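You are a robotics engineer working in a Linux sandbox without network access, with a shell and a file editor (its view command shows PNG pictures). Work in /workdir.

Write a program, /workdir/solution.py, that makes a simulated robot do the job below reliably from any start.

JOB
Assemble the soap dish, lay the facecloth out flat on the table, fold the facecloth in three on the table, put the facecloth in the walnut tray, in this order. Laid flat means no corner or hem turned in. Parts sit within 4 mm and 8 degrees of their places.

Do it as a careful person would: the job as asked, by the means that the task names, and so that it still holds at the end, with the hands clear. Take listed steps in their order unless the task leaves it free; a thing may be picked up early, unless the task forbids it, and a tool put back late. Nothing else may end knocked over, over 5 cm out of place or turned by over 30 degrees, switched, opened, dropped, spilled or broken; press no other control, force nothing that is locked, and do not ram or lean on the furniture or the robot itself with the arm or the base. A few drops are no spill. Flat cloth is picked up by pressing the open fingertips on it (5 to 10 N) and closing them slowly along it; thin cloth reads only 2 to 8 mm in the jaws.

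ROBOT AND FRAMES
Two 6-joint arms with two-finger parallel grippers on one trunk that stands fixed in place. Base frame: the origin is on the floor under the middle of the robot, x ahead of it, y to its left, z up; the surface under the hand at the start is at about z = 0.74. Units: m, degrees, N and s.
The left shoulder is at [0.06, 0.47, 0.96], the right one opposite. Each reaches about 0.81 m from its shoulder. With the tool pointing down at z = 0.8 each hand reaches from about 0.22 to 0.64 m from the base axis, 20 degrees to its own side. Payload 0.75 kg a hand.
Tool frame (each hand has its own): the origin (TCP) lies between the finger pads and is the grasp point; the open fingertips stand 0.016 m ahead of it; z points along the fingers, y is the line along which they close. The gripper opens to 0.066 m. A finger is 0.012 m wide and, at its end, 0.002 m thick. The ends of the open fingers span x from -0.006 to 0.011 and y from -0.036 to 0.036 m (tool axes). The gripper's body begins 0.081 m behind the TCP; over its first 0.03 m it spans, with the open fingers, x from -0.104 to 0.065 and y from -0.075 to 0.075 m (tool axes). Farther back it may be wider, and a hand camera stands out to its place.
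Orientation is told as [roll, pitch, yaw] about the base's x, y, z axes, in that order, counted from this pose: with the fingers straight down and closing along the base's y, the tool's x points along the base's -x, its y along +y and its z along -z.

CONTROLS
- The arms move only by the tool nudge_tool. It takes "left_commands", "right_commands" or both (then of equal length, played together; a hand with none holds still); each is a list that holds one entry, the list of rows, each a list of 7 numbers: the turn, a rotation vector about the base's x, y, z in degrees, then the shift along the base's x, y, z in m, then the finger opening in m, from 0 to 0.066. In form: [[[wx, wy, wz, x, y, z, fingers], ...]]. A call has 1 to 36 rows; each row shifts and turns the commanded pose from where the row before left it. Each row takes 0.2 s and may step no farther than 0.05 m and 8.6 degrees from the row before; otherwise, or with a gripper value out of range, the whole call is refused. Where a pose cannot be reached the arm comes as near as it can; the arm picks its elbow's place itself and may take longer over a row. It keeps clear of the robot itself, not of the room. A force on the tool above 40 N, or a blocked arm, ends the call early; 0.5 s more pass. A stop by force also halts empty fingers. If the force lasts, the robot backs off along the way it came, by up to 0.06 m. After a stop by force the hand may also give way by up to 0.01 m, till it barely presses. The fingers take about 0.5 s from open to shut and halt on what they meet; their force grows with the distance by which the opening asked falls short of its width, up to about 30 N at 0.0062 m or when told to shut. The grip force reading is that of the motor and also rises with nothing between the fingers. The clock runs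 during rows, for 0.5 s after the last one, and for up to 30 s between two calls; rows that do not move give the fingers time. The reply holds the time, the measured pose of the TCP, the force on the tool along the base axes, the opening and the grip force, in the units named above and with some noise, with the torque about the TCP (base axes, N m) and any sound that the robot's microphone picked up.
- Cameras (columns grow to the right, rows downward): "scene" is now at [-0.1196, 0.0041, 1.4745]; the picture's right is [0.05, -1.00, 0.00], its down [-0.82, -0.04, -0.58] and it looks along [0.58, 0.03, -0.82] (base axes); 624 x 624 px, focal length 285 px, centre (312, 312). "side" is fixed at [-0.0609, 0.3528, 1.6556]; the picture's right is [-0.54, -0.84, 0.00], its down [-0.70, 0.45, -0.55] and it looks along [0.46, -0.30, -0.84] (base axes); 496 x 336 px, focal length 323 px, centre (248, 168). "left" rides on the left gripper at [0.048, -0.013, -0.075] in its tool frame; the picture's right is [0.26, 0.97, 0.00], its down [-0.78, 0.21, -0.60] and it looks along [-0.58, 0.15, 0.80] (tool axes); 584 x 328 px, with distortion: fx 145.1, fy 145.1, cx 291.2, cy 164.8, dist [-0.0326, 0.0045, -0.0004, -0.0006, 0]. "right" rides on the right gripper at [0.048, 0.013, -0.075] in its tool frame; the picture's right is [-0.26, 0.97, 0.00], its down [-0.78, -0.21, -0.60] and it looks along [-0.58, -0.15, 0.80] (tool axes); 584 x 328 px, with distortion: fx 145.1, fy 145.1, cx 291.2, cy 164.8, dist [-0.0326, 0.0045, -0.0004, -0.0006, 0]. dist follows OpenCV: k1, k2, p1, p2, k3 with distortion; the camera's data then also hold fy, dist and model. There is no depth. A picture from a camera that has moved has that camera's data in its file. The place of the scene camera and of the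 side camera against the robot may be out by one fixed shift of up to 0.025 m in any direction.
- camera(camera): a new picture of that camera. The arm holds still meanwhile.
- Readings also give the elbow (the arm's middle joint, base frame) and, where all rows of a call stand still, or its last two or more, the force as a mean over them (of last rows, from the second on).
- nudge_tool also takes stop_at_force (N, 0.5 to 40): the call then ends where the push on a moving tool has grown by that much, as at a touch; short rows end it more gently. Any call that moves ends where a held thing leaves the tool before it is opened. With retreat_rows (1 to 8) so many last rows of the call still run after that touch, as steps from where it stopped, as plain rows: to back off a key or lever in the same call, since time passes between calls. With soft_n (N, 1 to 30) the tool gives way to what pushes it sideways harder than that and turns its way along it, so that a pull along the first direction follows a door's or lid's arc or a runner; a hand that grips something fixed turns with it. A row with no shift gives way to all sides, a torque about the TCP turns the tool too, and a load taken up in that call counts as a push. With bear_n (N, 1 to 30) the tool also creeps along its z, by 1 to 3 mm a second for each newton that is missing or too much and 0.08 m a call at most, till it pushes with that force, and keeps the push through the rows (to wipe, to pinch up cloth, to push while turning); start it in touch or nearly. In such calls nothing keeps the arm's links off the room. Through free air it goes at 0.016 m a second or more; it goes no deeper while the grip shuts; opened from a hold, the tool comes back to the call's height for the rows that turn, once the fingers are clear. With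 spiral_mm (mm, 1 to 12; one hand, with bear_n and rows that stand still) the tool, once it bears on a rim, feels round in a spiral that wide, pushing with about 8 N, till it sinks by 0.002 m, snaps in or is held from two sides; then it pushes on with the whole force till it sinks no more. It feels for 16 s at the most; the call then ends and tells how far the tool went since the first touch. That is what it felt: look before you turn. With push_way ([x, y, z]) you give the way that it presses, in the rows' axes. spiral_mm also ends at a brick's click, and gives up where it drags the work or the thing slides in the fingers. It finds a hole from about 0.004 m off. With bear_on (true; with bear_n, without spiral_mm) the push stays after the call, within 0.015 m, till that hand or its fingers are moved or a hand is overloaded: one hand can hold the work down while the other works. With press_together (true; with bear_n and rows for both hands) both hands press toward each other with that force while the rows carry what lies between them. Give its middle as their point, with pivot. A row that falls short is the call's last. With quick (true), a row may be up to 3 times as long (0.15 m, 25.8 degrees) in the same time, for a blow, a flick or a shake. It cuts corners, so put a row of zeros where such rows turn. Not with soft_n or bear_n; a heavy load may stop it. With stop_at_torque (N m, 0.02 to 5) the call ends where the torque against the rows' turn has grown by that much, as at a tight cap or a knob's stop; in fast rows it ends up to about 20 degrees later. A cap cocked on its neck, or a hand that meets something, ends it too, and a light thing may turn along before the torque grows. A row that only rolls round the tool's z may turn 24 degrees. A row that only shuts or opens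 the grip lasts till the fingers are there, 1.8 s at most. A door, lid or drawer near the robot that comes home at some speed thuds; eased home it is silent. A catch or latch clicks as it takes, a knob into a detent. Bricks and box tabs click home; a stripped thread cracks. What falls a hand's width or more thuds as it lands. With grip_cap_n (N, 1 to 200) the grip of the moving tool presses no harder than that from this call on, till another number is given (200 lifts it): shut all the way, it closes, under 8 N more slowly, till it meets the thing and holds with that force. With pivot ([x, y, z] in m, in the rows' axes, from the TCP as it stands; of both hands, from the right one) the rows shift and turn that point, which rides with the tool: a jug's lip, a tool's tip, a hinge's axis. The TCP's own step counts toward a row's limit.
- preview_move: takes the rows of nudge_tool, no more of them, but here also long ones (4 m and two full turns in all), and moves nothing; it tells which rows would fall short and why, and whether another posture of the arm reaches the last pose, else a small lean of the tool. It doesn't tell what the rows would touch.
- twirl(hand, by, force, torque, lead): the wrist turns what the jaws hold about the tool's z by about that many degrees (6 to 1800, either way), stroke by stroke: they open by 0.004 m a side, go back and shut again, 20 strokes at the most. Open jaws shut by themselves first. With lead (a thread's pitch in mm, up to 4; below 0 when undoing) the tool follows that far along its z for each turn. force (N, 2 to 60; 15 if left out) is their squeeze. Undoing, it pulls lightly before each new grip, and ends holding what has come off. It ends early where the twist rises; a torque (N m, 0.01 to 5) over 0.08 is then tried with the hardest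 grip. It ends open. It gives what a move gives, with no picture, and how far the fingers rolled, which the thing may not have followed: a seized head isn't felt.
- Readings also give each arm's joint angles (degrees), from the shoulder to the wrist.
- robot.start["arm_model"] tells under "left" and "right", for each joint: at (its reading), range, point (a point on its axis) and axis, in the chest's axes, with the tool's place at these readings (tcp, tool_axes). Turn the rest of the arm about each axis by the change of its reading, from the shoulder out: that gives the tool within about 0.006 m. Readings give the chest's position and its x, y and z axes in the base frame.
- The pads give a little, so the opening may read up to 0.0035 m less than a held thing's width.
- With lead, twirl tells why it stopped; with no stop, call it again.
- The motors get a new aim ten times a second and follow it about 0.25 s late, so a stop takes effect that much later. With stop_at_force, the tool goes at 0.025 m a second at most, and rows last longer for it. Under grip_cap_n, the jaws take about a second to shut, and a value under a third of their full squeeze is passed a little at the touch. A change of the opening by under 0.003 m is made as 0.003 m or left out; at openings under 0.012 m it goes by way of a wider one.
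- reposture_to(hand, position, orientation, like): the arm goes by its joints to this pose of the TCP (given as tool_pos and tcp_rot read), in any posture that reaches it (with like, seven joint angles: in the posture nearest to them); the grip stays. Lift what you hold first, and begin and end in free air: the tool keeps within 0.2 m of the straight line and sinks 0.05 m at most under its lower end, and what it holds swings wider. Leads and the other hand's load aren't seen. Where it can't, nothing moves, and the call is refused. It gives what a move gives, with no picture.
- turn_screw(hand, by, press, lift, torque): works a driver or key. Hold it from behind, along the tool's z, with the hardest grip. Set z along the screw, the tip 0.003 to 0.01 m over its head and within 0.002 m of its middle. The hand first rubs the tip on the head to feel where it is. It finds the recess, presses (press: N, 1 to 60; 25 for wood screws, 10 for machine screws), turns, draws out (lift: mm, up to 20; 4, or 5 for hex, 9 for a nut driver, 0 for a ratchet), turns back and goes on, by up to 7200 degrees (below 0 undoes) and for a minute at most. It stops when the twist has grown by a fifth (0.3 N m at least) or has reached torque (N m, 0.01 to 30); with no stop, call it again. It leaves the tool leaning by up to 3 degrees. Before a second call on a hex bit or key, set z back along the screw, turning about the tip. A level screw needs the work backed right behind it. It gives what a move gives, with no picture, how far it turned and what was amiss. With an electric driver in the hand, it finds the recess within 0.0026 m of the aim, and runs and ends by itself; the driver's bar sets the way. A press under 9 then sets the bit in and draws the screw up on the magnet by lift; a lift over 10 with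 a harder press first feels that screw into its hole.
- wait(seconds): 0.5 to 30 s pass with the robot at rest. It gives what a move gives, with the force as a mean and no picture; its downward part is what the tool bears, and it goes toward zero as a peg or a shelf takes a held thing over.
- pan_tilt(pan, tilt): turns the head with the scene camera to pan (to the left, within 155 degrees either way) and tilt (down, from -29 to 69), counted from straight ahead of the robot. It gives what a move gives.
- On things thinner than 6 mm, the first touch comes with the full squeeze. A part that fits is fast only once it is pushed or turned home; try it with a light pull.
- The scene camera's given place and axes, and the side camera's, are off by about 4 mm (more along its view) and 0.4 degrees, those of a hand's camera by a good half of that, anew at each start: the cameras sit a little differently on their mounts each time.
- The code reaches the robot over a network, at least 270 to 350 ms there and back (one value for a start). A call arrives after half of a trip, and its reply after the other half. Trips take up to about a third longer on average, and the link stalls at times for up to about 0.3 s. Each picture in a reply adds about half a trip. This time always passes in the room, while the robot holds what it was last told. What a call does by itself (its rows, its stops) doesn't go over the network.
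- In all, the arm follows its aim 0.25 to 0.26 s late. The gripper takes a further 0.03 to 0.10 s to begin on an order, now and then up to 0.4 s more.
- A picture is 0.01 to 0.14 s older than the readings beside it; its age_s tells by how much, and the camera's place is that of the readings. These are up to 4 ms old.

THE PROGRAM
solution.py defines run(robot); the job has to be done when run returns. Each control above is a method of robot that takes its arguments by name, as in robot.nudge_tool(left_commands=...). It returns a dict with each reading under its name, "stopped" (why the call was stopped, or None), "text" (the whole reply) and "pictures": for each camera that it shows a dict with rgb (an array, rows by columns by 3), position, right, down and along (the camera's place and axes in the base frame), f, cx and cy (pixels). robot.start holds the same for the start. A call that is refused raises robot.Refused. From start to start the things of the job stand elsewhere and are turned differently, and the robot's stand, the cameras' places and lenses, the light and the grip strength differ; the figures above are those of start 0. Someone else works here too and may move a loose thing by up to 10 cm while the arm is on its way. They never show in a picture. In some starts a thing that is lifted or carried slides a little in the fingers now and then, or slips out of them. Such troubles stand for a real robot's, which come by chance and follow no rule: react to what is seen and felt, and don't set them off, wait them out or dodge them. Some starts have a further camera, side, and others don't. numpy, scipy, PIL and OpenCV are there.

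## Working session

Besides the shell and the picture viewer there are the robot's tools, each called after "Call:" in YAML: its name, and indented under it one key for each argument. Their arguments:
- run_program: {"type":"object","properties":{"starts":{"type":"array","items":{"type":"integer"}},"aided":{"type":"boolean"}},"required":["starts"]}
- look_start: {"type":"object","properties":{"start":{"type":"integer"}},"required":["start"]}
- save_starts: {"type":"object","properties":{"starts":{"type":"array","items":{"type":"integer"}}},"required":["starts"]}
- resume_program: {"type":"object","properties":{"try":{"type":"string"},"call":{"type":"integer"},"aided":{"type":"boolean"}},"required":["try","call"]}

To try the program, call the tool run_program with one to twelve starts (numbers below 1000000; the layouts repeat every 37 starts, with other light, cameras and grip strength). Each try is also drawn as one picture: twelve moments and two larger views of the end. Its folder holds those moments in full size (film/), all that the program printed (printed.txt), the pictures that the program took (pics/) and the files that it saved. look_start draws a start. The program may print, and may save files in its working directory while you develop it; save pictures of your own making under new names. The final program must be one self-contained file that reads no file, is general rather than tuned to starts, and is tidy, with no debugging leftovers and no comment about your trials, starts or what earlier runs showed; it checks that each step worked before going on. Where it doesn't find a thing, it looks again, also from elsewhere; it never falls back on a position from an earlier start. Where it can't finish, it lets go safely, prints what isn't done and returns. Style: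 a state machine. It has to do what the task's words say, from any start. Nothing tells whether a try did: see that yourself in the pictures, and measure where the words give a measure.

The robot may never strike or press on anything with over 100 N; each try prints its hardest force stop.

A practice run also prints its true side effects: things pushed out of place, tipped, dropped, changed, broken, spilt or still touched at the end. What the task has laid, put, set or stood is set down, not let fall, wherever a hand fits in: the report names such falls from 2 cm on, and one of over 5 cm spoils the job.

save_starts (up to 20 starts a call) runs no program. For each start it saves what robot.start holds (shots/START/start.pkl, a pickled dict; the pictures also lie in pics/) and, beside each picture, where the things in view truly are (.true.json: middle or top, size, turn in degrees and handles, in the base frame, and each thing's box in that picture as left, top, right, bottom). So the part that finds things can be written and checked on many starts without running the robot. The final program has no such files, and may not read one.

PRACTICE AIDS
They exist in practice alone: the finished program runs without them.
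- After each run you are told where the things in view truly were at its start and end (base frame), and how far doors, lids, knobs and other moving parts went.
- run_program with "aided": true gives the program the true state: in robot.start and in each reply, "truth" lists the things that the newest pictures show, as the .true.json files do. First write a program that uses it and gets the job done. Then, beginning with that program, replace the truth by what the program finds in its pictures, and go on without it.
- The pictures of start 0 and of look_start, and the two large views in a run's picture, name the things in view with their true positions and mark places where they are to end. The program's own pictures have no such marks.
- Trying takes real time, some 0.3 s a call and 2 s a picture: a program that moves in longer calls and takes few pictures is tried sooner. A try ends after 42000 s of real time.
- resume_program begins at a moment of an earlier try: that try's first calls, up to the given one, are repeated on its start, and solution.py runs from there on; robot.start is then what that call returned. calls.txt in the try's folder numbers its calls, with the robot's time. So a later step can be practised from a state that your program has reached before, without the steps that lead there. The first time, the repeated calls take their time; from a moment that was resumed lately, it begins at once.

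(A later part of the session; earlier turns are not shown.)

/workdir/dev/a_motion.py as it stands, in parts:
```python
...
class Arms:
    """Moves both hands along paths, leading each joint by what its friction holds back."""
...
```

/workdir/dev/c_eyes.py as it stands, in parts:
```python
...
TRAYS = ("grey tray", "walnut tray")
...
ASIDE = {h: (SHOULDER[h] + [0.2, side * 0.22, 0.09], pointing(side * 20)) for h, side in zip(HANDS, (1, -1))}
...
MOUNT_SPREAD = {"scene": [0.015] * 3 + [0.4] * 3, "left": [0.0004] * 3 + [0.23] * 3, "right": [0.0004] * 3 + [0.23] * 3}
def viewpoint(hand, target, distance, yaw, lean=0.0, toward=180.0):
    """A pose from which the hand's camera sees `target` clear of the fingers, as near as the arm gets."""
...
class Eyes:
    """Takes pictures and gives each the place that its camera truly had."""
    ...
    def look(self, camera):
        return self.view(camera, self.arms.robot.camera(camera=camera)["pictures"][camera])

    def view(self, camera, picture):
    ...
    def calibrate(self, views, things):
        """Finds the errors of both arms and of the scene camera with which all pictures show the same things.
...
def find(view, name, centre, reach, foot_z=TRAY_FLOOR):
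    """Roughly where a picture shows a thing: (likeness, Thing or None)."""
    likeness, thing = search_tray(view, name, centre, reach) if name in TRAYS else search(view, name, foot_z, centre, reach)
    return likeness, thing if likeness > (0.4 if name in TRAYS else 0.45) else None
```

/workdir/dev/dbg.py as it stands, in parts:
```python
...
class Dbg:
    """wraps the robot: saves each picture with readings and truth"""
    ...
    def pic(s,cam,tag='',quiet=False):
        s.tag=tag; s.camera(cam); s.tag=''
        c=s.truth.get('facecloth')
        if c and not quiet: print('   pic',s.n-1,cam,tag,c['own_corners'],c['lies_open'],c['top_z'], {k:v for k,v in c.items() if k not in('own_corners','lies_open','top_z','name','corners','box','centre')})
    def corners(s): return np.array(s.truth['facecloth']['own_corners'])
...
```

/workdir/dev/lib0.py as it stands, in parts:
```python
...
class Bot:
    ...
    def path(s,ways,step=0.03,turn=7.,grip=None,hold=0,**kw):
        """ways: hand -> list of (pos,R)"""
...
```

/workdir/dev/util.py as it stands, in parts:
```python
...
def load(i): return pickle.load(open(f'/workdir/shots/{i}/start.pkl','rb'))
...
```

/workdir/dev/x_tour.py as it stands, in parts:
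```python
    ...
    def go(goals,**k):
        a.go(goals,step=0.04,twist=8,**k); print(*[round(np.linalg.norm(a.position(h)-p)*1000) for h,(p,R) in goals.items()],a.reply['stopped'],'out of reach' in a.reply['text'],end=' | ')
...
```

```bash
cd /workdir; cat dev/b_vision.py
```

```text
from a_motion import *  # JOIN

# ---------------------------------------------------------------- pictures

TABLE = 0.74
FARTHEST = 0.72
MIX = np.array([[1 / 3, 2, 0], [1 / 3, -2, 2], [1 / 3, 0, -2]], np.float32)


def shades(rgb):
    """Brightness, redness and yellowness on a log scale, where light and colour cast only add."""
    return np.log(np.asarray(rgb, np.float32) + 12) @ MIX


class View:
    """A picture with its camera. The rows of `axes` are the picture's right, down and along."""

    def __init__(self, picture):
        self.rgb = np.asarray(picture["rgb"], np.float32)
        self.shades = shades(cv2.GaussianBlur(self.rgb, (0, 0), 0.6))
        self.eye = np.array(picture["position"], float)
        u, _, v = np.linalg.svd(np.array([picture["right"], picture["down"], picture["along"]], float))
        self.axes = u @ v
        self.lens = np.array([[picture["f"], 0, picture["cx"] - 0.5],
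                              [0, picture.get("fy", picture["f"]), picture["cy"] - 0.5], [0, 0, 1]])
        self.dist = np.array(picture.get("dist", np.zeros(5)), float)
        self.clear = np.ones(self.rgb.shape[:2], np.float32)

    def posed(self, eye, axes):
        view = copy.copy(self)
        view.eye, view.axes = eye, axes
        return view

    def hide_fingers(self):
        """Marks the black fingers, which reach in from the lower edge of a hand camera's picture."""
        dark = (cv2.blur(self.rgb, (3, 3)).max(2) < 62).astype(np.uint8)
        bulk = cv2.morphologyEx(dark, cv2.MORPH_OPEN, np.ones((9, 9), np.uint8))
        labels = cv2.connectedComponents(bulk)[1]
        fingers = np.isin(labels, labels[-12][labels[-12] > 0]).astype(np.uint8)
        for _ in range(14):
            fingers = cv2.dilate(fingers, np.ones((3, 3), np.uint8)) & dark
        self.clear = 1.0 - cv2.dilate(fingers, np.ones((7, 7), np.uint8)).astype(np.float32)

    def shows(self, thing):
        return self.sample(self.clear, self.pixels(np.c_[thing.corners(), [thing.foot[2]] * 4])[None]).sum() > 1.5

    def wood(self):
        """The shades of the bare table top in this picture."""
        pixels = Plan((0.45, 0.0), 0.4, 0.008).pixels(self, TABLE)
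        seen = self.sample(self.shades, pixels)[self.sample(self.clear, pixels) > 0.9]
        wood = seen[(seen[:, 0] > 4.6) & (seen[:, 2] > 0.15)]
        return np.median(wood, axis=0) if len(wood) > 50 else shades(WOOD)

    def pixels(self, points, eye=None, axes=None):
        d = (np.asarray(points, float) - (self.eye if eye is None else eye)) @ (self.axes if axes is None else axes).T
        depth = np.maximum(d[..., 2], 0.3 * np.hypot(d[..., 0], d[..., 1]) + 1e-9)
        x, y = d[..., 0] / depth, d[..., 1] / depth
        k1, k2, p1, p2, k3 = self.dist
        r2 = x * x + y * y
        gain = 1 + r2 * (k1 + r2 * (k2 + r2 * k3))
        x, y = x * gain + 2 * p1 * x * y + p2 * (r2 + 2 * x * x), y * gain + p1 * (r2 + 2 * y * y) + 2 * p2 * x * y
        return np.stack([self.lens[0, 0] * x + self.lens[0, 2], self.lens[1, 1] * y + self.lens[1, 2]], -1)

    def on_level(self, pixels, z):
        flat = cv2.undistortPoints(np.asarray(pixels, float).reshape(-1, 1, 2), self.lens, self.dist)[:, 0]
        rays = np.c_[flat, np.ones(len(flat))] @ self.axes
        return self.eye + rays * ((z - self.eye[2]) / np.minimum(rays[:, 2:], -1e-3))

    def sample(self, image, pixels):
        pixels = np.asarray(pixels, np.float32)
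        return cv2.remap(image, pixels[..., 0], pixels[..., 1], cv2.INTER_LINEAR, borderValue=0)


class Plan:
    """A square of the table seen from straight above: rows run along x, columns along y."""

    def __init__(self, centre, half, grain, yaw=0.0):
        self.centre, self.grain = np.array(centre[:2], float), grain
        self.middle = int(round(half / grain))
        self.turn = rot_z(yaw)[:2, :2]

    def places(self, cells):
        return self.centre + (np.asarray(cells, float) - self.middle) * self.grain @ self.turn.T

    def cells(self, places):
        return (np.asarray(places, float)[..., :2] - self.centre) @ self.turn / self.grain + self.middle

    def grid(self):
        return self.places(np.moveaxis(np.indices((2 * self.middle + 1,) * 2), 0, -1))

    def pixels(self, view, z):
        grid = self.grid()
        return view.pixels(np.dstack([grid, np.full(grid.shape[:2], z)]))


# ---------------------------------------------------------------- rigid things

GREY, WOOD, WHITE, SHADOW = (130, 133, 138), (205, 170, 120), (232, 229, 225), (50, 48, 45)


class Shape:
    """A rounded box standing on its foot. `tell` weighs the shades so that the box is the higher."""

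    def __init__(self, size, colour, tell, corner, rounding=0.0, taper=0.0, grounds=(GREY, WOOD)):
        self.size, self.colour, self.tell = np.array(size), colour, np.array(tell, np.float32)
        self.corner, self.rounding, self.taper, self.grounds = corner, rounding, taper, grounds
        self.count = (self.size / 2 - corner) / 0.002

    def pattern(self, x, y, ground):
        inside = (np.abs(x) < self.size[0] / 2) & (np.abs(y) < self.size[1] / 2)
        return np.where(inside[..., None], self.colour, ground)

    def sides(self):
        """Points of the footprint's straight sides and their outward normals."""
        points, normals = [], []
        for k in (0, 1):
            run = self.size[1 - k] / 2 - self.corner
            along = np.linspace(-run, run, int(np.clip(round(self.count[1 - k]), 8, 30)))
            for sign in (-1, 1):
                points.append(np.outer(along, np.eye(3)[1 - k]) + sign * self.size[k] / 2 * np.eye(3)[k])
                normals.append(np.tile(sign * np.eye(3)[k], (len(along), 1)))
        return np.vstack(points), np.vstack(normals)

    def outline(self, eye):
        """Points of the outline seen from `eye`, their tangents, outward normals and weights."""
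        points, normals = self.sides()
        top = points + (self.size[2] - self.rounding) * UP - self.rounding * normals
        foot = points + self.rounding * UP - (self.rounding + self.taper) * normals
        tangents = np.cross(UP, normals)
        facing = np.einsum("ij,ij->i", np.cross(tangents, top - foot), eye - top) > 0
        core = np.where(facing[:, None], foot, top)
        across = np.cross(tangents, eye - core)
        across /= np.linalg.norm(across, axis=1, keepdims=True)
        return core + self.rounding * across, tangents, across, np.where(facing, 0.35, 1.0)


class Slats(Shape):
    """The rack: four slats on two cross bars."""
    WIDTH, PITCH = 0.010, 0.016

    def pattern(self, x, y, ground):
        inside = (np.abs(x) < self.size[0] / 2) & (np.abs(y) < self.size[1] / 2)
        slat = np.abs(y % self.PITCH - self.PITCH / 2) < self.WIDTH / 2
        gap = 0.75 * np.array(SHADOW) + 0.25 * np.array(ground)
        return np.where(inside[..., None], np.where(slat[..., None], self.colour, gap), ground)

    def outline(self, eye):
        points, normals, ends = [], [], []
        for middle in (np.arange(4) - 1.5) * self.PITCH:
            for sign in (-1, 1):
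                for x in np.linspace(-0.048, 0.048, 14):
                    points.append([x, middle + sign * self.WIDTH / 2, self.size[2]])
                    normals.append([0, sign, 0])
                for y in (-0.002, 0, 0.002):
                    points.append([sign * self.size[0] / 2, middle + y, self.size[2]])
                    normals.append([sign, 0, 0])
        points, normals = np.array(points), np.array(normals, float)
        facing = np.einsum("ij,ij->i", normals, eye - points) > 0.004
        return points, np.cross(UP, normals), normals, np.where(facing, 0.15, 1.0)


class Fingertips:
    """The edges of the open fingers near their tips, in the tool's axes."""
    tell = np.array([-1.0, 0.0, 0.0])

    @staticmethod
    def outline(eye):
        far, near = np.array([-0.0006, 0.0324, 0.015]), np.array([0.0094, 0.0326, 0.015])
        lines = [(far, near, (0, 0, 1), np.linspace(0.3, 0.7, 4)),
                 (far, (-0.0122, 0.0355, -0.02), (-1, 0, 0), np.linspace(0.1, 0.8, 8)),
                 (near, (0.0112, 0.048, -0.004), (1, 0, 0), np.linspace(0.15, 0.8, 8))]
        rows = [(mirror * (start + share * (end - start)), mirror * unit(end - start), outward)
                for mirror in np.array([[1, 1, 1], [1, -1, 1]]) for start, end, outward, shares in lines for share in shares]
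        return *np.moveaxis(np.array(rows), 1, 0), np.ones(len(rows))


SHAPES = {
    "fingertips": Fingertips,
    "dish": Shape((0.1177, 0.0694, 0.0183), WHITE, (1.0, 0.0, -0.6), 0.012, 0.001, 0.002),
    "rack": Slats((0.105, 0.058, 0.0203), (215, 190, 130), (0.8, 0.0, 0.6), 0.0, grounds=(GREY, WOOD, WHITE)),
    "soap": Shape((0.0762, 0.0484, 0.0235), (232, 170, 175), (0.2, 0.8, -0.4), 0.009, 0.006, 0.001),
    "grey tray": Shape((0.150, 0.290, 0.013), GREY, (0.0, -0.4, -0.8), 0.02, 0.001, 0.003, (WOOD,)),
    "walnut tray": Shape((0.348, 0.188, 0.025), (110, 75, 58), (-0.5, 0.9, -0.5), 0.025, 0.002, 0.001, (WOOD,)),
}


class Thing:
    """A shape at a place: `foot` is the middle of its underside, `axes` its own axes as columns."""

    def __init__(self, name, foot, axes):
        self.name, self.shape = name, SHAPES[name]
        self.foot, self.axes = np.array(foot, float), axes

    @property
    def yaw(self):
        return wrap(heading(self.axes[:, 0]), 180)

    def moved(self, by):
        """The thing moved by x, y, yaw and, if they are given, by z, roll and pitch."""
        x, y, yaw, z, roll, pitch = np.r_[by, np.zeros(6 - len(by))]
        return Thing(self.name, self.foot + [x, y, z], turn([roll, pitch, yaw]) @ self.axes)

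    def corners(self, margin=0.0):
        half = self.shape.size[:2] / 2 + margin
        return self.foot[:2] + (np.array([[1, 1], [-1, 1], [-1, -1], [1, -1]]) * half) @ self.axes[:2, :2].T


def search(view, name, foot_z, centre, reach, yaws=range(-90, 90, 6)):
    """Best match of a shape's pattern within `reach` of a place: (likeness up to 1, Thing)."""
    shape = SHAPES[name]
    grain = 0.002 if shape.size[0] * shape.size[1] < 0.02 else 0.005
    half = np.round((shape.size[:2] / 2 + 5 * grain) / grain).astype(int)
    x, y = np.meshgrid(*[np.arange(-h, h + 1) * grain for h in half], indexing="ij")
    patterns = [shades(cv2.GaussianBlur(shape.pattern(x, y, g).astype(np.float32), (0, 0), 0.9)) for g in shape.grounds]
    whole = Plan(centre, reach + np.linalg.norm(half) * grain, grain)
    pixels = whole.pixels(view, foot_z + 0.8 * shape.size[2])
    clear = view.sample(view.clear, pixels)[..., None]
    seen = view.sample(view.shades, pixels)
    filled = np.where((clear > 0.9) & (whole.grid()[..., :1] < FARTHEST), seen, shades(shape.grounds[0]))
    best = (-1.0, None)
    for yaw in yaws:
        plan = Plan(centre, whole.middle * grain, grain, yaw)
        spin = cv2.getRotationMatrix2D((whole.middle,) * 2, -yaw, 1.0)
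        image = cv2.warpAffine(filled, spin, filled.shape[:2], borderMode=cv2.BORDER_REPLICATE)
        span = int(reach / grain)
        low = whole.middle - span - half
        image = image[low[0]:image.shape[0] - low[0], low[1]:image.shape[1] - low[1]]
        mean = cv2.blur(image, tuple(2 * half[::-1] + 1))
        spread = np.sqrt(np.maximum(cv2.blur(image * image, tuple(2 * half[::-1] + 1)) - mean * mean, 0).sum(2))
        spread = spread[half[0]:-half[0], half[1]:-half[1]]
        for pattern in patterns:
            contrast = np.sqrt(pattern.var((0, 1)).sum())
            likeness = cv2.matchTemplate(image, pattern, cv2.TM_CCOEFF_NORMED) * np.minimum(spread / (0.6 * contrast), 1)
            hue = (mean[half[0]:-half[0], half[1]:-half[1]] - pattern.mean((0, 1)))[..., 1:]
            likeness -= np.maximum(np.linalg.norm(hue, axis=2) - 0.35, 0)
            cell = np.unravel_index(np.argmax(likeness), likeness.shape)
            if likeness[cell] > best[0]:
                best = (float(likeness[cell]), Thing(name, at(plan.places(low + half + cell), foot_z), rot_z(yaw)))
    return best


def search_tray(view, name, centre, reach):
    """Where a tray's footprint covers most of its colour, with bare table round it: (likeness, Thing)."""
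    size, grain = SHAPES[name].size, 0.005
    plan = Plan(centre, reach + 0.23, grain)
    pixels = plan.pixels(view, TABLE + 0.7 * size[2])
    light, red, yellow = np.moveaxis(view.sample(view.shades, pixels) - view.wood(), -1, 0)
    if name == "walnut tray":
        tray, other = (light < -0.25) & (red > 0.08) & (red - yellow > 0.15), light > -0.22
    else:
        tray, other = (yellow < -0.27) & (light > -0.75) & (red > -0.7), (yellow > -0.2) & (light > -1.0)
    votes = (tray.astype(np.float32) - other) * (view.sample(view.clear, pixels) > 0.9) * (plan.grid()[..., 0] < FARTHEST)
    best = (-1.0, None)
    for yaw in range(-90, 90, 3):
        outside = (np.abs(Plan((0, 0), 0.23, grain, -yaw).grid()) - size[:2] / 2).max(-1)
        inner, ring = outside < 0, (outside >= 0) & (outside < 0.025)
        likeness = cv2.matchTemplate(votes, np.float32(0.65 * inner / inner.sum() - 0.35 * ring / ring.sum()), cv2.TM_CCORR)
        cell = np.array(np.unravel_index(np.argmax(likeness), likeness.shape))
        if likeness.max() > best[0]:
            best = (float(likeness.max()), Thing(name, at(plan.places(cell + len(inner) // 2), TABLE), rot_z(yaw)))
    return best


def find_edges(view, thing, span):
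    """Where the picture has an edge within `span` pixels of each point of a thing's outline.

    Returns the points (in the thing's axes), the edges' pixels, their normals and their weights."""
    points, tangents, outward, weights = thing.shape.outline((view.eye - thing.foot) @ thing.axes)
    place = lambda p: view.pixels(thing.foot + p @ thing.axes.T)
    pixels = place(points)
    along = place(points + 0.001 * tangents) - pixels
    normals = along[:, ::-1] * [1, -1] / np.maximum(np.linalg.norm(along, axis=1, keepdims=True), 1e-9)
    normals *= np.where(np.einsum("ij,ij->i", normals, place(points + 0.001 * outward) - pixels) < 0, -1, 1)[:, None]
    offsets = np.arange(-span - 1.5, span + 1.51, 0.5)
    lines = pixels[:, None] + offsets[:, None] * normals[:, None]
    side = normals[:, None, ::-1] * [1, -1]
    colours = 12 + sum(view.sample(view.rgb, lines + k * side) for k in (-1, 0, 1)) / 3
    profile = colours / colours.max(1, keepdims=True) @ MIX @ thing.shape.tell
    fall = profile[:, :-4] - profile[:, 4:]
    offsets = offsets[2:-2]
    peak = 1 + np.argmax((fall * np.exp(-0.5 * (offsets / span) ** 2))[:, 1:-1], axis=1)
    rows = np.arange(len(peak))
    before, height, after = (fall[rows, peak + k] for k in (-1, 0, 1))
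    shift = offsets[peak] + 0.25 * np.clip((after - before) / np.maximum(2 * height - before - after, 1e-6), -2, 2)
    clear = view.sample(view.clear, lines)[rows, peak + 2] * view.sample(view.clear, pixels[:, None])[:, 0] > 0.99
    weights = weights * np.clip(height / 0.15, 0, 1) * (height > 0.05)
    keep = clear & (weights > 0)
    return points[keep], (pixels + shift[:, None] * normals)[keep], normals[keep], weights[keep]


def fit(model, spread, spans=(8, 5, 3, 2), known=None):
    """Fits numbers, each 0 give or take its `spread`, so that outlines meet the pictures' edges.

    model(numbers) gives a list of (view, eye, camera axes, thing); `known` edges of theirs are met first.
    Returns the numbers and, for each of that list, its edges and the share of its outline that met them."""
    spread = np.asarray(spread, float)
    numbers = np.zeros(len(spread))

    def misses(x):
        return [np.einsum("ij,ij->i", view.pixels(t.foot + points @ t.axes.T, eye, axes) - pixels, normals)
                for (view, eye, axes, t), (points, pixels, normals, _) in zip(model(x * spread), edges)]

    for span, edges in [(s, known) for s in (60, 20, 6) if known] + [(s, None) for s in spans]:
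        edges = edges or [find_edges(view.posed(eye, axes), t, span) for view, eye, axes, t in model(numbers * spread)]
        weights = np.concatenate([e[3] for e in edges])
        now = np.concatenate(misses(numbers))
        slopes = np.stack([np.concatenate(misses(numbers + 1e-3 * e)) - now for e in np.eye(len(spread))], 1) / 1e-3
        change = np.zeros(len(spread))
        for scale in np.geomspace(span, span / 3, 6):
            trust = 0.5 * weights / (1 + ((now + slopes @ change) / scale) ** 2) ** 2
            normal = slopes.T @ (slopes * trust[:, None]) + np.eye(len(spread))
            change = -np.linalg.solve(normal, slopes.T @ (trust * now) + numbers)
        numbers = numbers + change
    shares = [float(edge[3][np.abs(miss) < 1.0].sum() / t.shape.outline((eye - t.foot) @ t.axes)[3].sum())
              for (_, eye, _, t), miss, edge in zip(model(numbers * spread), misses(numbers), edges)]
    return numbers * spread, edges, shares


def refine(view, thing, spread=(0.006, 0.006, 5.0), spans=(6, 4, 2)):
    """Fits a thing to a picture: (share of its outline that was met, Thing, edges)."""
    by, edges, shares = fit(lambda x: [(view, view.eye, view.axes, thing.moved(x))], spread, spans)
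    return shares[0], thing.moved(by), edges[0]
```

```bash
cd /workdir; cat dev/c_eyes.py; cat dev/dbg.py; cat dev/sheet.py; cat dev/x_tour.py; cat solution.py; cat dev/util.py
```

```text
from b_vision import *  # JOIN

# ---------------------------------------------------------------- the cameras and the arms' errors

PARTS = ("dish", "rack", "soap")
TRAYS = ("grey tray", "walnut tray")
TRAY_FLOOR = TABLE + 0.006
ASIDE = {h: (SHOULDER[h] + [0.2, side * 0.22, 0.09], pointing(side * 20)) for h, side in zip(HANDS, (1, -1))}
JOINT_SPREAD = [1.5, 0.8, 1.0, 3.0, 2.0, 3.0]
MOUNT_SPREAD = {"scene": [0.015] * 3 + [0.4] * 3, "left": [0.0004] * 3 + [0.23] * 3, "right": [0.0004] * 3 + [0.23] * 3}


def viewpoint(hand, target, distance, yaw, lean=0.0, toward=180.0):
    """A pose from which the hand's camera sees `target` clear of the fingers, as near as the arm gets."""
    for _ in range(40):
        tool = pointing(yaw, lean, toward)
        position = target - tool @ [0.048 - 0.1 * distance, 0.0, distance - 0.075]
        if reachable(hand, position, tool):
            break
        outward = lean * way(toward) + 3 * way(heading(target - SHOULDER[hand]))
        lean, toward = np.linalg.norm(outward), heading(outward)
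    return position, tool


def camera_pose(view, mounts, offsets):
    eye, axes = mounts[view.camera]
    if view.camera not in HANDS:
        return eye, axes
    position, tool = forward(view.camera, view.joints + offsets[view.camera])[:2]
    return position + tool @ eye, axes @ tool.T


def nudged(pose, by):
    return pose[0] + by[:3], pose[1] @ turn(by[3:])


class Eyes:
    """Takes pictures and gives each the place that its camera truly had."""

    def __init__(self, arms):
        self.arms = arms
        views = {camera: View(arms.robot.start["pictures"][camera]) for camera in MOUNT_SPREAD}
        self.mounts = {"scene": (views["scene"].eye, views["scene"].axes)}
        self.given_mounts = {}
        for hand in HANDS:
            position, tool = arms.pose(hand)
            self.given_mounts[hand] = self.mounts[hand] = ((views[hand].eye - position) @ tool, views[hand].axes @ tool)

    def look(self, camera):
        return self.view(camera, self.arms.robot.camera(camera=camera)["pictures"][camera])

    def view(self, camera, picture):
        view = View(picture)
        view.camera = camera
        if camera in HANDS:
            eye, axes = self.given_mounts[camera]
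            tool = view.axes.T @ axes
            view.joints = inverse(camera, view.eye - tool @ eye, tool)
            view.hide_fingers()
        view.eye, view.axes = camera_pose(view, self.mounts, self.arms.offsets)
        return view

    def measure_mount(self, hand, views):
        """Finds a hand camera's true place on its tool from where it sees the open fingertips."""
        eye, axes = self.given_mounts[hand]
        tips = Thing("fingertips", np.zeros(3), np.eye(3))
        bare = [copy.copy(view) for view in views]
        for view in bare:
            view.clear = np.ones_like(view.clear)
        shift, _, shares = fit(lambda x: [(v, eye + x, axes, tips) for v in bare], [0.003] * 3, (12, 8, 5, 3, 2))
        self.mount_dev = (shift, shares)  # DEV
        if max(shares) > 0.5:
            self.mounts[hand] = (eye + shift, axes)

    def calibrate(self, views, things):
        """Finds the errors of both arms and of the scene camera with which all pictures show the same things.

        Returns the things where they truly are, and for each camera how much of them it met."""
        for hand in HANDS:
            self.measure_mount(hand, [view for view in views if view.camera == hand])
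        seen = []
        for view in views:
            view.eye, view.axes = camera_pose(view, self.mounts, self.arms.offsets)
            for thing in filter(view.shows, things.values()):
                likeness, found = find(view, thing.name, thing.foot, 0.08)
                if found:
                    found = found.moved([0, 0, 180 * (found.axes[:, 0] @ thing.axes[:, 0] < 0)])
                    tilts = [0.01, 0.01, 4.0] + ([0.008, 4.0, 4.0] if view.camera in HANDS else [0.012, 0.4, 0.4])
                    share, _, edges = refine(view, found, tilts, (8, 6, 4, 2))
                    if share > 0.35:
                        seen.append((view, thing.name, edges))
        spread = np.r_[JOINT_SPREAD * 2, np.ravel(list(MOUNT_SPREAD.values())), [0.05, 0.05, 10.0] * len(things),
                       ([0.0003] * 3 + [0.06] * 3) * len(views)]

        def unpack(x):
            joints, mounts, moves, plays = np.split(x, np.cumsum([12, 18, 3 * len(things)]))
            return ({c: nudged(self.mounts[c], by) for c, by in zip(MOUNT_SPREAD, mounts.reshape(-1, 6))},
                    dict(zip(HANDS, joints.reshape(-1, 6))),
                    {n: things[n].moved(by) for n, by in zip(things, moves.reshape(-1, 3))}, plays.reshape(-1, 6))

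        def model(x):
            mounts, offsets, placed, plays = unpack(x)
            poses = {view: nudged(camera_pose(view, mounts, offsets), play) for view, play in zip(views, plays)}
            return [(view, *poses[view], placed[name]) for view, name, _ in seen]

        if not seen:
            return things, dict.fromkeys(MOUNT_SPREAD, 0.0)
        numbers, _, shares = fit(model, spread, (3, 2), [edges for _, _, edges in seen])
        self.mounts, self.arms.offsets, placed, self.plays = unpack(numbers)
        self.shares = [(views.index(v), n[:4], round(s, 2)) for (v, n, _), s in zip(seen, shares)]  # DEV
        return placed, {c: sum(s for (view, _, _), s in zip(seen, shares) if view.camera == c) for c in MOUNT_SPREAD}


def find(view, name, centre, reach, foot_z=TRAY_FLOOR):
    """Roughly where a picture shows a thing: (likeness, Thing or None)."""
    likeness, thing = search_tray(view, name, centre, reach) if name in TRAYS else search(view, name, foot_z, centre, reach)
    return likeness, thing if likeness > (0.4 if name in TRAYS else 0.45) else None
import pickle, numpy as np
np.set_printoptions(precision=3,suppress=True,linewidth=200)
class Dbg:
    """wraps the robot: saves each picture with readings and truth"""
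    def __init__(s,robot):
        s.robot=robot; s.n=0; s.truth={}; s.start=robot.start; s.Refused=robot.Refused; s.tag=''; s.take(robot.start); s.r=robot.start; s.extra=lambda:{}
    def take(s,r):
        if 'left_tool_pos' in r: s.r=r
        for t in r.get('truth',[])[::-1]: s.truth[t['name']]=t
        return r
    def __getattr__(s,k):
        f=getattr(s.robot,k); return lambda **kw: s.take(f(**kw))
    def camera(s,camera):
        r=s.take(s.robot.camera(camera=camera)); p=dict(r['pictures'][camera])
        p['reading']={k:v for k,v in s.r.items() if k not in('pictures','text','truth')}; p['truth']=dict(s.truth); p['cam']=camera; p['tag']=s.tag; p.update(s.extra())
        pickle.dump(p,open('p%03d_%s_%s.pkl'%(s.n,camera,s.tag),'wb')); s.n+=1
        return r
    def pic(s,cam,tag='',quiet=False):
        s.tag=tag; s.camera(cam); s.tag=''
        c=s.truth.get('facecloth')
        if c and not quiet: print('   pic',s.n-1,cam,tag,c['own_corners'],c['lies_open'],c['top_z'], {k:v for k,v in c.items() if k not in('own_corners','lies_open','top_z','name','corners','box','centre')})
    def corners(s): return np.array(s.truth['facecloth']['own_corners'])
    def show(s,tag,hs=('left','right')):
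        r=s.r
        print('%-10s t=%.1f stop=%s'%(tag,r['t'],r['stopped']),*['| %s %s %s F%s w%s'%(h[0],r[h+'_tool_pos'],r[h+'_tcp_rot'],r[h+'_force'],r[h+'_grip_width']) for h in hs],*[l for l in r['text'].split('\n') if 'reach' in l or 'sound' in l])
import sys,glob,pickle,cv2,numpy as np
sys.path.insert(0,'/workdir/dev'); from util import project
run=sys.argv[1]; pat=sys.argv[2] if len(sys.argv)>2 else '*'
cols=int(sys.argv[3]) if len(sys.argv)>3 else 4
if run=='last': run=sorted(glob.glob('/workdir/runs/*'))[-1].split('/')[-1][:3]
ds=sorted(glob.glob(f'/workdir/runs/{run}' + ('' if '_' in run else '*')))
fs=[f for d in ds for f in sorted({f for q in pat.split(',') for f in glob.glob(f'{d}/p{q}.pkl')})]
W=1500//cols if cols>2 else 600; H=int(W*0.7)
ims=[]
for f in fs:
    p=pickle.load(open(f,'rb')); im=p['rgb']
    if p['cam']=='scene':
        u,v=project(p,[0.47,0.0,0.82]).astype(int); k=p['f']/285; w=int(150*k); h=int(105*k); u=np.clip(u,w,624-w); v=np.clip(v,h,624-h)
        im=im[v-h:v+h,u-w:u+w]
    elif p['cam']!='side': im=im[:,58:526]
    im=cv2.resize(im,(W,H),interpolation=cv2.INTER_CUBIC)
    cv2.putText(im,f.split('/')[-2].split('start')[-1]+' '+f.split('/')[-1][1:-4],(5,15),0,0.45,(255,255,0),1); ims.append(im)
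while len(ims)%cols: ims.append(np.zeros_like(ims[0]))
cv2.imwrite('/workdir/view/s.png',np.vstack([np.hstack(ims[i:i+cols]) for i in range(0,len(ims),cols)])[:,:,::-1])
print(ds,len(fs))
import sys; sys.path.insert(0,'/workdir/dev')
from c_eyes import *
from dbg import *
def run(robot):
    d=Dbg(robot); a=Arms(d); e=Eyes(a)
    def go(goals,**k):
        a.go(goals,step=0.04,twist=8,**k); print(*[round(np.linalg.norm(a.position(h)-p)*1000) for h,(p,R) in goals.items()],a.reply['stopped'],'out of reach' in a.reply['text'],end=' | ')
    go(ASIDE); e.look('scene')
    g=at(d.truth['grey soap tray']['centre'],.75); w=at(d.truth['walnut tray'].get('top') or d.truth['walnut tray']['centre'],.75)
    for l,r in (((0.5,-20,45,-110),(0.48,20,42,110)),((0.27,-10,15),(0.36,0,22))):
        go({'left':viewpoint('left',g,*l),'right':viewpoint('right',w,*r)}); e.look('left'); e.look('right')
    go({'left':viewpoint('left',w,0.48,0,35,-90),'right':ASIDE['right']}); e.look('left')
    go({'left':ASIDE['left'],'right':viewpoint('right',g,0.36,0,30,90)}); e.look('right')
    go(ASIDE); e.look('scene')
import sys; sys.path.insert(0,'/workdir/dev')
from c_eyes import *
from dbg import *
def run(robot):
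    d=Dbg(robot); a=Arms(d); e=Eyes(a)
    def go(goals,**k):
        a.go(goals,step=0.04,twist=8,**k); print(*[round(np.linalg.norm(a.position(h)-p)*1000) for h,(p,R) in goals.items()],a.reply['stopped'],'out of reach' in a.reply['text'],end=' | ')
    go(ASIDE); e.look('scene')
    g=at(d.truth['grey soap tray']['centre'],.75); w=at(d.truth['walnut tray'].get('top') or d.truth['walnut tray']['centre'],.75)
    for l,r in (((0.5,-20,45,-110),(0.48,20,42,110)),((0.27,-10,15),(0.36,0,22))):
        go({'left':viewpoint('left',g,*l),'right':viewpoint('right',w,*r)}); e.look('left'); e.look('right')
    go({'left':viewpoint('left',w,0.48,0,35,-90),'right':ASIDE['right']}); e.look('left')
    go({'left':ASIDE['left'],'right':viewpoint('right',g,0.36,0,30,90)}); e.look('right')
    go(ASIDE); e.look('scene')
import pickle, json, cv2, numpy as np
def load(i): return pickle.load(open(f'/workdir/shots/{i}/start.pkl','rb'))
def truth(i):
    d={}
    for c in ['scene','side','left','right']:
        try: t=json.load(open(f'/workdir/shots/{i}/pics/000_{c}.true.json'))
        except Exception: continue
        for th in t['things']: d.setdefault(th['name'],th)
    return d
def project(p,P):
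    P=np.asarray(P,float); d=P-np.asarray(p['position'])
    z=d@np.asarray(p['along']); x=d@np.asarray(p['right'])/z; y=d@np.asarray(p['down'])/z
    if 'dist' in p:
        k1,k2,p1,p2,k3=p['dist']; r2=x*x+y*y; g=1+k1*r2+k2*r2*r2+k3*r2**3
        x,y=x*g+2*p1*x*y+p2*(r2+2*x*x), y*g+p1*(r2+2*y*y)+2*p2*x*y
    return np.stack([p['f']*x+p['cx'],p.get('fy',p['f'])*y+p['cy']],-1)
def ortho(p,x0,x1,y0,y1,z,res):
    xs=np.arange(x1,x0,-res); ys=np.arange(y1,y0,-res)
    X,Y=np.meshgrid(xs,ys,indexing='ij')
    uv=project(p,np.stack([X,Y,np.full_like(X,z)],-1)).astype(np.float32)
    return cv2.remap(p['rgb'],uv[...,0]-0.5,uv[...,1]-0.5,cv2.INTER_CUBIC)
```

```bash
cd /workdir; cat dev/t_cal.py; cat dev/lib0.py; ls runs runs/012*; cat shots/0/pics/000_scene.true.json | head -120; ls shots | tr '\n' ' '
```

```text
import sys; sys.path.insert(0,'/workdir/dev')
from c_eyes import *
from util import load
from t_fit import true_things,draw
import pickle,glob,time
np.set_printoptions(precision=1,suppress=True,linewidth=200)
class R: pass
def setup(run):
    r=R(); r.start=load(int(run.split('start')[-1])); a=Arms(r); e=Eyes(a)
    P=[pickle.load(open(f,'rb')) for f in sorted(glob.glob(run+'/p*.pkl'))]
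    V=[e.view(p['cam'],p) for p in P]; T=true_things(P[-1]['truth'])
    return a,e,V,T
if __name__=='__main__':
  ims=[]
  for run in sorted(glob.glob('/workdir/runs/'+sys.argv[1]+'*')):
    a,e,V,T=setup(run); t0=time.time()
    things={}
    for n in ('soap','dish','rack')+TRAYS:
        s,t=find(V[0],n,(.42,0) if n in ('soap','walnut tray') else things['soap'].foot,.55 if n in ('soap','walnut tray') else .25); print(n[:4],round(s,2),t and np.round((t.foot-T[n].foot)[:2]*1000),end=' ')
        if t: things[n]=t
    t1=time.time()
    placed,met=e.calibrate(V[:-1],things); print('\n',run[-7:],'t %.1f %.1f'%(t1-t0,time.time()-t1),{k:round(v,1) for k,v in met.items()},*a.offsets.values())
    print('   ',*[f'{n[:4]} {(t.foot-T[n].foot)[:2]*1000} {wrap(t.yaw-T[n].yaw,180):.1f}' for n,t in placed.items()], 'mounts',*[(e.mounts[h][0]-e.given_mounts[h][0])*1000 for h in HANDS])
    print('    play',np.abs(e.plays).max(0)*([1000]*3+[10]*3))
    if len(ims)<8:
      for v in V[1:-1]:
        v.eye,v.axes=camera_pose(v,e.mounts,a.offsets); ims.append(cv2.resize(draw(v,placed.values(),2),None,fx=.65,fy=.65,interpolation=cv2.INTER_AREA))
  cv2.imwrite('/workdir/view/s.png',np.vstack([np.hstack(ims[i:i+2]) for i in range(0,6,2)])[:,:,::-1])
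import numpy as np, cv2, pickle, os
from scipy.spatial.transform import Rotation as Rot
R0=np.diag([-1.,1,-1])
SH={'left':np.array([.06,.47,.96]),'right':np.array([.06,-.47,.96])}
def rpy(r): return Rot.from_euler('xyz',r,degrees=True).as_matrix()@R0
def down(yaw,tilt=0,azim=0):
    a=np.radians(azim)
    return Rot.from_rotvec(np.radians(tilt)*np.array([np.sin(a),-np.cos(a),0])).as_matrix()@rpy([0,0,yaw])
def reach(h,p,yaw,lim=0.575):
    d=np.asarray(p)-SH[h]; az=np.degrees(np.arctan2(d[1],d[0]))
    for t in range(0,60):
        R=down(yaw,t,az)
        if np.linalg.norm(d-0.2*R[:,2])<lim: break
    return R
class Bot:
    def __init__(s,robot):
        s.robot=robot; s.r=robot.start; s.n=0
        s.grip={h:(0.066 if s.r[h+'_grip_width']>0.06 else (0.0 if s.r[h+'_gripper_force']>8 else s.r[h+'_grip_width'])) for h in SH}
        s.log=[]
    def pos(s,h): return np.array(s.r[h+'_tool_pos'])
    def rot(s,h): return rpy(s.r[h+'_tcp_rot'])
    def show(s,tag,hs=('left','right')):
        r=s.r
        print('%-14s t=%.1f stop=%s'%(tag,r['t'],r['stopped']))
        for h in hs: print('     ',h,r[h+'_tool_pos'],r[h+'_tcp_rot'],'F',r[h+'_force'],'w',r[h+'_grip_width'],r[h+'_gripper_force'])
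    def send(s,rows,**kw):
        n=max(len(v) for v in rows.values())
        for h in rows:
            rows[h]=[list(map(float,x)) for x in rows[h]]
            rows[h]+= [[0]*6+[rows[h][-1][6]]]*(n-len(rows[h])); s.grip[h]=rows[h][-1][6]
        for i in range(0,n,36):
            s.r=s.robot.nudge_tool(**{h+'_commands':[v[i:i+36]] for h,v in rows.items()},**kw)
            if s.r['stopped']: break
        return s.r
    def path(s,ways,step=0.03,turn=7.,grip=None,hold=0,**kw):
        """ways: hand -> list of (pos,R)"""
        cur={h:(s.pos(h),s.rot(h)) for h in ways}; rows={h:[] for h in ways}
        for k in range(len(next(iter(ways.values())))):
            d={}
            for h in ways:
                p,R=ways[h][k]; R=cur[h][1] if R is None else R; p=np.asarray(p,float)
                d[h]=np.r_[Rot.from_matrix(R@cur[h][1].T).as_rotvec(degrees=True),p-cur[h][0]]; cur[h]=(p,R)
            n=max(1,int(np.ceil(max(max(np.linalg.norm(v[:3])/turn,np.linalg.norm(v[3:])/step) for v in d.values()))))
            for h in ways:
                g=s.grip[h] if grip is None else grip
                rows[h]+=[list(d[h]/n)+[g]]*n
        for h in ways: rows[h]+=[[0]*6+[rows[h][-1][6]]]*hold
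        return s.send(rows,**kw)
    def go(s,h,p,R=None,fix=0,**kw):
        s.path({h:[(p,R)]},**kw)
        for i in range(fix):
            if np.linalg.norm(s.pos(h)-p)<0.001: break
            s.path({h:[(p,R)]})
    def jaws(s,hs,w,n=1,**kw):
        s.send({h:[[0]*6+[x] for x in np.linspace(min(s.grip[h],.066),w,n+1)[1:]] for h in hs},**kw)
    def pic(s,cam,tag=''):
        r=s.robot.camera(camera=cam); p=r['pictures'][cam]
        s.truth={}
        for t in r.get('truth',[]): s.truth.setdefault(t['name'],t)
        p=dict(p); p['reading']={k:v for k,v in s.r.items() if k not in('pictures','text','truth')}; p['truth']=s.truth; p['cam']=cam; p['tag']=tag
        pickle.dump(p,open('p%03d_%s_%s.pkl'%(s.n,cam,tag),'wb')); s.n+=1
        c=s.truth.get('facecloth')
        if c and tag: print('   pic',s.n-1,cam,tag,c['own_corners'],c['lies_open'],c['top_z'], {k:v for k,v in c.items() if k not in('own_corners','lies_open','top_z','name','corners','box')})
        return p

L1,A1,L2,L3=0.30585,np.radians(11.227),0.3,0.1997
def Rz(a): c,s=np.cos(a),np.sin(a); return np.array([[c,-s,0],[s,c,0],[0,0,1.]])
def Ry(a): c,s=np.cos(a),np.sin(a); return np.array([[c,0,s],[0,1.,0],[-s,0,c]])
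def fk(h,q):
    q=np.radians(q); B=Rz(q[0]); F=B@Ry(q[1]+q[2])
    R=F@Rz(q[3])@Ry(q[4])@Rz(q[5])
    return SH[h]+B@Ry(q[1]+A1)[:,2]*L1+F[:,2]*L2+R[:,2]*L3,R
def ik(h,p,R):
    w=np.asarray(p)-L3*R[:,2]-SH[h]; d=np.linalg.norm(w)
    az=np.arctan2(w[1],w[0]); th=np.arctan2(np.hypot(w[0],w[1]),w[2])
    a=np.arccos(np.clip((L1**2+d*d-L2**2)/(2*L1*d),-1,1)); b=np.arccos(np.clip((L2**2+d*d-L1**2)/(2*L2*d),-1,1))
    q1=th-a-A1; q2=th+b-q1
    M=(Rz(az)@Ry(q1+q2)).T@R
    q4=np.arccos(np.clip(M[2,2],-1,1)); q3=np.arctan2(M[1,2],M[0,2]); q5=np.arctan2(M[2,1],-M[2,0])
    return np.degrees([az,q1,q2,q3,q4,q5])
def jac(h,q):
    p,R=fk(h,q); J=np.zeros((6,6))
    for j in range(6):
        e=np.zeros(6); e[j]=0.01; p2,R2=fk(h,np.asarray(q)+e)
        J[:3,j]=(p2-p)/np.radians(.01); J[3:,j]=Rot.from_matrix(R2@R.T).as_rotvec()/np.radians(.01)
    return J
runs:
003_start0
004_start0
005_start1
005_start4
005_start6
006_start0
006_start1
006_start2
006_start7
007_start0
007_start11
007_start18
007_start27
007_start33
007_start4
007_start6
007_start8
008_start0
009_start4
010_start4
010_start7
011_start0
011_start11
011_start18
011_start27
011_start4
011_start6
012_start0
012_start18
012_start27
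012_start4

runs/012_start0:
calls.txt
film
film.png
p000_scene_.pkl
p001_left_.pkl
p002_right_.pkl
p003_left_.pkl
p004_right_.pkl
p005_left_.pkl
p006_right_.pkl
p007_scene_.pkl
pics
printed.txt
solution.py

runs/012_start18:
calls.txt
film
film.png
p000_scene_.pkl
p001_left_.pkl
p002_right_.pkl
p003_left_.pkl
p004_right_.pkl
p005_left_.pkl
p006_right_.pkl
p007_scene_.pkl
pics
printed.txt
solution.py

runs/012_start27:
calls.txt
film
film.png
p000_scene_.pkl
p001_left_.pkl
p002_right_.pkl
p003_left_.pkl
p004_right_.pkl
p005_left_.pkl
p006_right_.pkl
p007_scene_.pkl
pics
printed.txt
solution.py

runs/012_start4:
calls.txt
film
film.png
p000_scene_.pkl
p001_left_.pkl
p002_right_.pkl
p003_left_.pkl
p004_right_.pkl
p005_left_.pkl
p006_right_.pkl
p007_scene_.pkl
pics
printed.txt
solution.py
{"time_s": 0.0, "things": [{"name": "china soap dish", "centre": [0.283, 0.198, 0.755], "size": [0.118, 0.07, 0.018], "yaw": -1.0, "tilt": 0, "foot_top_z": [0.746, 0.764], "box": [240, 317, 271, 355]}, {"name": "bamboo soap rack", "centre": [0.284, 0.298, 0.756], "size": [0.105, 0.058, 0.021], "yaw": -1.0, "tilt": 0, "foot_top_z": [0.746, 0.767], "box": [207, 316, 236, 350]}, {"name": "pink rose soap", "centre": [0.285, 0.386, 0.758], "size": [0.074, 0.046, 0.024], "yaw": -1.0, "tilt": 0, "foot_top_z": [0.746, 0.77], "box": [180, 319, 203, 344]}, {"name": "facecloth", "centre": [0.536, 0.316, 0.757], "corners": [[0.433, 0.272, 0.759], [0.485, 0.198, 0.743], [0.64, 0.279, 0.753], [0.509, 0.437, 0.751]], "top_z": 0.79, "own_corners": [[0.64, 0.279, 0.753], [0.553, 0.354, 0.742], [0.555, 0.388, 0.756], [0.485, 0.198, 0.743]], "lies_open": 0.35, "box": [196, 249, 266, 295]}, {"name": "table", "top": [0.588, -0.128, 0.74], "size": [1.253, 0.8], "yaw": 90.0}, {"name": "walnut tray", "top": [0.416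, -0.32, 0.746], "size": [0.174, 0.334], "yaw": 74.0}, {"name": "grey soap tray", "centre": [0.284, 0.286, 0.746], "size": [0.29, 0.15, 0.013], "yaw": -91.0, "tilt": 0, "foot_top_z": [0.74, 0.753], "box": [170, 311, 279, 357]}, {"name": "walnut tray", "centre": [0.416, -0.32, 0.753], "size": [0.19, 0.35, 0.026], "yaw": -106.0, "tilt": 0, "foot_top_z": [0.74, 0.766], "box": [389, 259, 462, 363]}]}0 1 10 11 12 13 14 15 16 17 18 19 2 20 21 22 23 24 25 26 27 28 29 3 30 31 32 33 34 35 36 37 38 39 4 5 6 7 8 9 
```

View /workdir/start0/pics/000_scene.png

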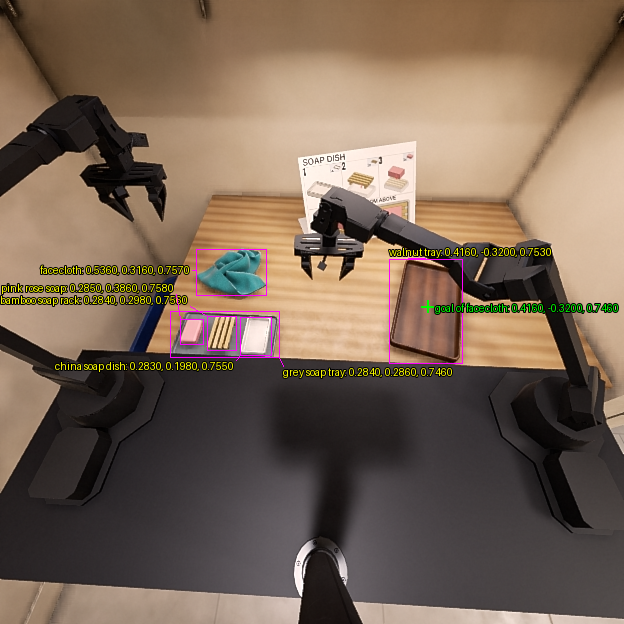

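```bash
cd /workdir; mkdir -p cal; cat > dev/e_base.py <<'EOF'
from c_eyes import *  # JOIN

# ---------------------------------------------------------------- the job


class GiveUp(Exception):
    """The job can't be taken further."""


class Station:
    """The arms, the cameras and what is known of the things on the table."""

    def __init__(self, robot):
        self.arms = Arms(robot)
        self.eyes = Eyes(self.arms)
        self.things = {}

    def travel(self, goals, **options):
        """A move through free air, taken up again more slowly if it was stopped."""
        for step in (0.03, 0.02, 0.012):
            if self.arms.go(goals, step=step, **options):
                return True
        return False

    def find_things(self, view):
        """Adds the things that a picture shows and that aren't known yet."""
        for name in ("soap", "dish", "rack") + TRAYS:
            near = [t.foot for t in self.things.values() if t.name != "walnut tray" and name != "walnut tray"]
            if name not in self.things:
                thing = find(view, name, *((near[0], 0.25) if near else ((0.42, 0.0), 0.55)))[1]
                if thing:
                    self.things[name] = thing

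    def tour(self):
        """Pictures of both trays from each hand, for the calibration."""
        grey, walnut = (self.things[name].foot for name in TRAYS)
        views = []
        for poses in ({"left": (grey, 0.28, -5, 12), "right": (walnut, 0.36, 0, 22)},
                      {"left": (grey, 0.22, -35, 15, 90), "right": (walnut, 0.30, -65, 10, -60)},
                      {"left": (walnut, 0.48, 0, 35, -90)}, {"right": (grey, 0.36, 0, 30, 90)}):
            self.travel({**ASIDE, **{hand: viewpoint(hand, *pose) for hand, pose in poses.items()}})
            views += [self.eyes.look(hand) for hand in poses]
        return views

    def survey(self):
        self.travel(ASIDE)
        first = self.eyes.look("scene")
        self.find_things(first)
        views = self.tour()
        self.travel(ASIDE)
        last = self.eyes.look("scene")
        self.find_things(views[0])
        self.things, met = self.eyes.calibrate([first] + views, self.things)
        return met
EOF
cat > dev/exp.py <<'EOF'
import sys,os,time; sys.path.insert(0,'/workdir/dev')
from e_base import *
from dbg import *
from util import load
def start_no(): return int(os.getcwd().split('start')[-1].split('_')[0])
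def begin(robot,cls=Station,fresh=False):
    """station with calibration, from the cache where there is one"""
    d=Dbg(robot); n=start_no(); f='/workdir/cal/%d.pkl'%n
    if os.path.exists(f) and not fresh:
        c=pickle.load(open(f,'rb'))
        real=d.start
        d.start=dict(real); d.start['pictures']=c['pictures']
        s=cls(d); s.arms.offsets=c['offsets']; s.arms.friction=c['friction']; s.eyes.mounts=c['mounts']; s.eyes.given_mounts=c['given']; s.things=c['things']
    else:
        s=cls(d); met=Station.survey(s); print('met',{k:round(v,1) for k,v in met.items()},list(s.things))
        pickle.dump(dict(pictures={k:robot.start['pictures'][k] for k in MOUNT_SPREAD},offsets=s.arms.offsets,friction=s.arms.friction,mounts=s.eyes.mounts,given=s.eyes.given_mounts,things=s.things),open(f,'wb'))
    d.extra=lambda:dict(mounts=s.eyes.mounts,given=s.eyes.given_mounts,offsets=s.arms.offsets,things=dict(s.things))
    return d,s
def view_of(p):
    """calibrated view from a saved picture"""
    class A: offsets=p['offsets']
    e=Eyes.__new__(Eyes); e.arms=A; e.mounts=p['mounts']; e.given_mounts=p['given']
    return e.view(p['cam'],p)
EOF
cat > solution.py <<'EOF'
import sys; sys.path.insert(0,'/workdir/dev')
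from exp import *
def run(robot):
    d,s=begin(robot); a=s.arms
    d.pic('scene','heap')
    c=d.corners(); m=at(c.mean(0),.75)
    s.travel({'left':viewpoint('left',m,0.22,0,0)}); d.pic('left','heap')
EOF
```

```text
(no output)
```

Call:
run_program:
  starts: [0]
  aided: true

```text
start 0: the program ran to its end; ended at 48 s after 17 calls; force stops 0; side effects: none; picture: runs/013_start0/film.png
truly, at the start (base frame, m): china soap dish middle [0.283, 0.198, 0.755], turned -1.0 degrees; bamboo soap rack middle [0.284, 0.298, 0.756], turned -1.0 degrees; pink rose soap middle [0.285, 0.386, 0.758], turned -1.0 degrees; facecloth middle [0.536, 0.316, 0.757], its own corners [[0.64, 0.279, 0.753], [0.553, 0.354, 0.742], [0.555, 0.388, 0.756], [0.485, 0.198, 0.743]], 35% lying open; table top [0.588, -0.128, 0.74], turned 90.0 degrees; walnut tray top [0.416, -0.32, 0.746], turned 74.0 degrees; grey soap tray middle [0.284, 0.286, 0.746], turned -91.0 degrees; walnut tray middle [0.416, -0.32, 0.753], turned -106.0 degrees
truly, at the end (base frame, m): china soap dish middle [0.283, 0.198, 0.755], turned -1.0 degrees; bamboo soap rack middle [0.284, 0.298, 0.756], turned -1.0 degrees; pink rose soap middle [0.285, 0.386, 0.758], turned -1.0 degrees; facecloth middle [0.536, 0.316, 0.757], its own corners [[0.64, 0.279, 0.753], [0.553, 0.354, 0.742], [0.555, 0.388, 0.756], [0.485, 0.198, 0.743]], 35% lying open; table top [0.588, -0.128, 0.74], turned 90.0 degrees; walnut tray top [0.416, -0.32, 0.746], turned 74.0 degrees; grey soap tray middle [0.284, 0.286, 0.746], turned -91.0 degrees
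met {'scene': 4.9, 'left': 7.4, 'right': 4.2} ['soap', 'dish', 'rack', 'grey tray', 'walnut tray']
   pic 8 scene heap [[0.64, 0.279, 0.753], [0.553, 0.354, 0.742], [0.555, 0.388, 0.756], [0.485, 0.198, 0.743]] 0.35 0.79 {}
   pic 9 left heap [[0.64, 0.279, 0.753], [0.553, 0.354, 0.742], [0.555, 0.388, 0.756], [0.485, 0.198, 0.743]] 0.35 0.79 {}
```

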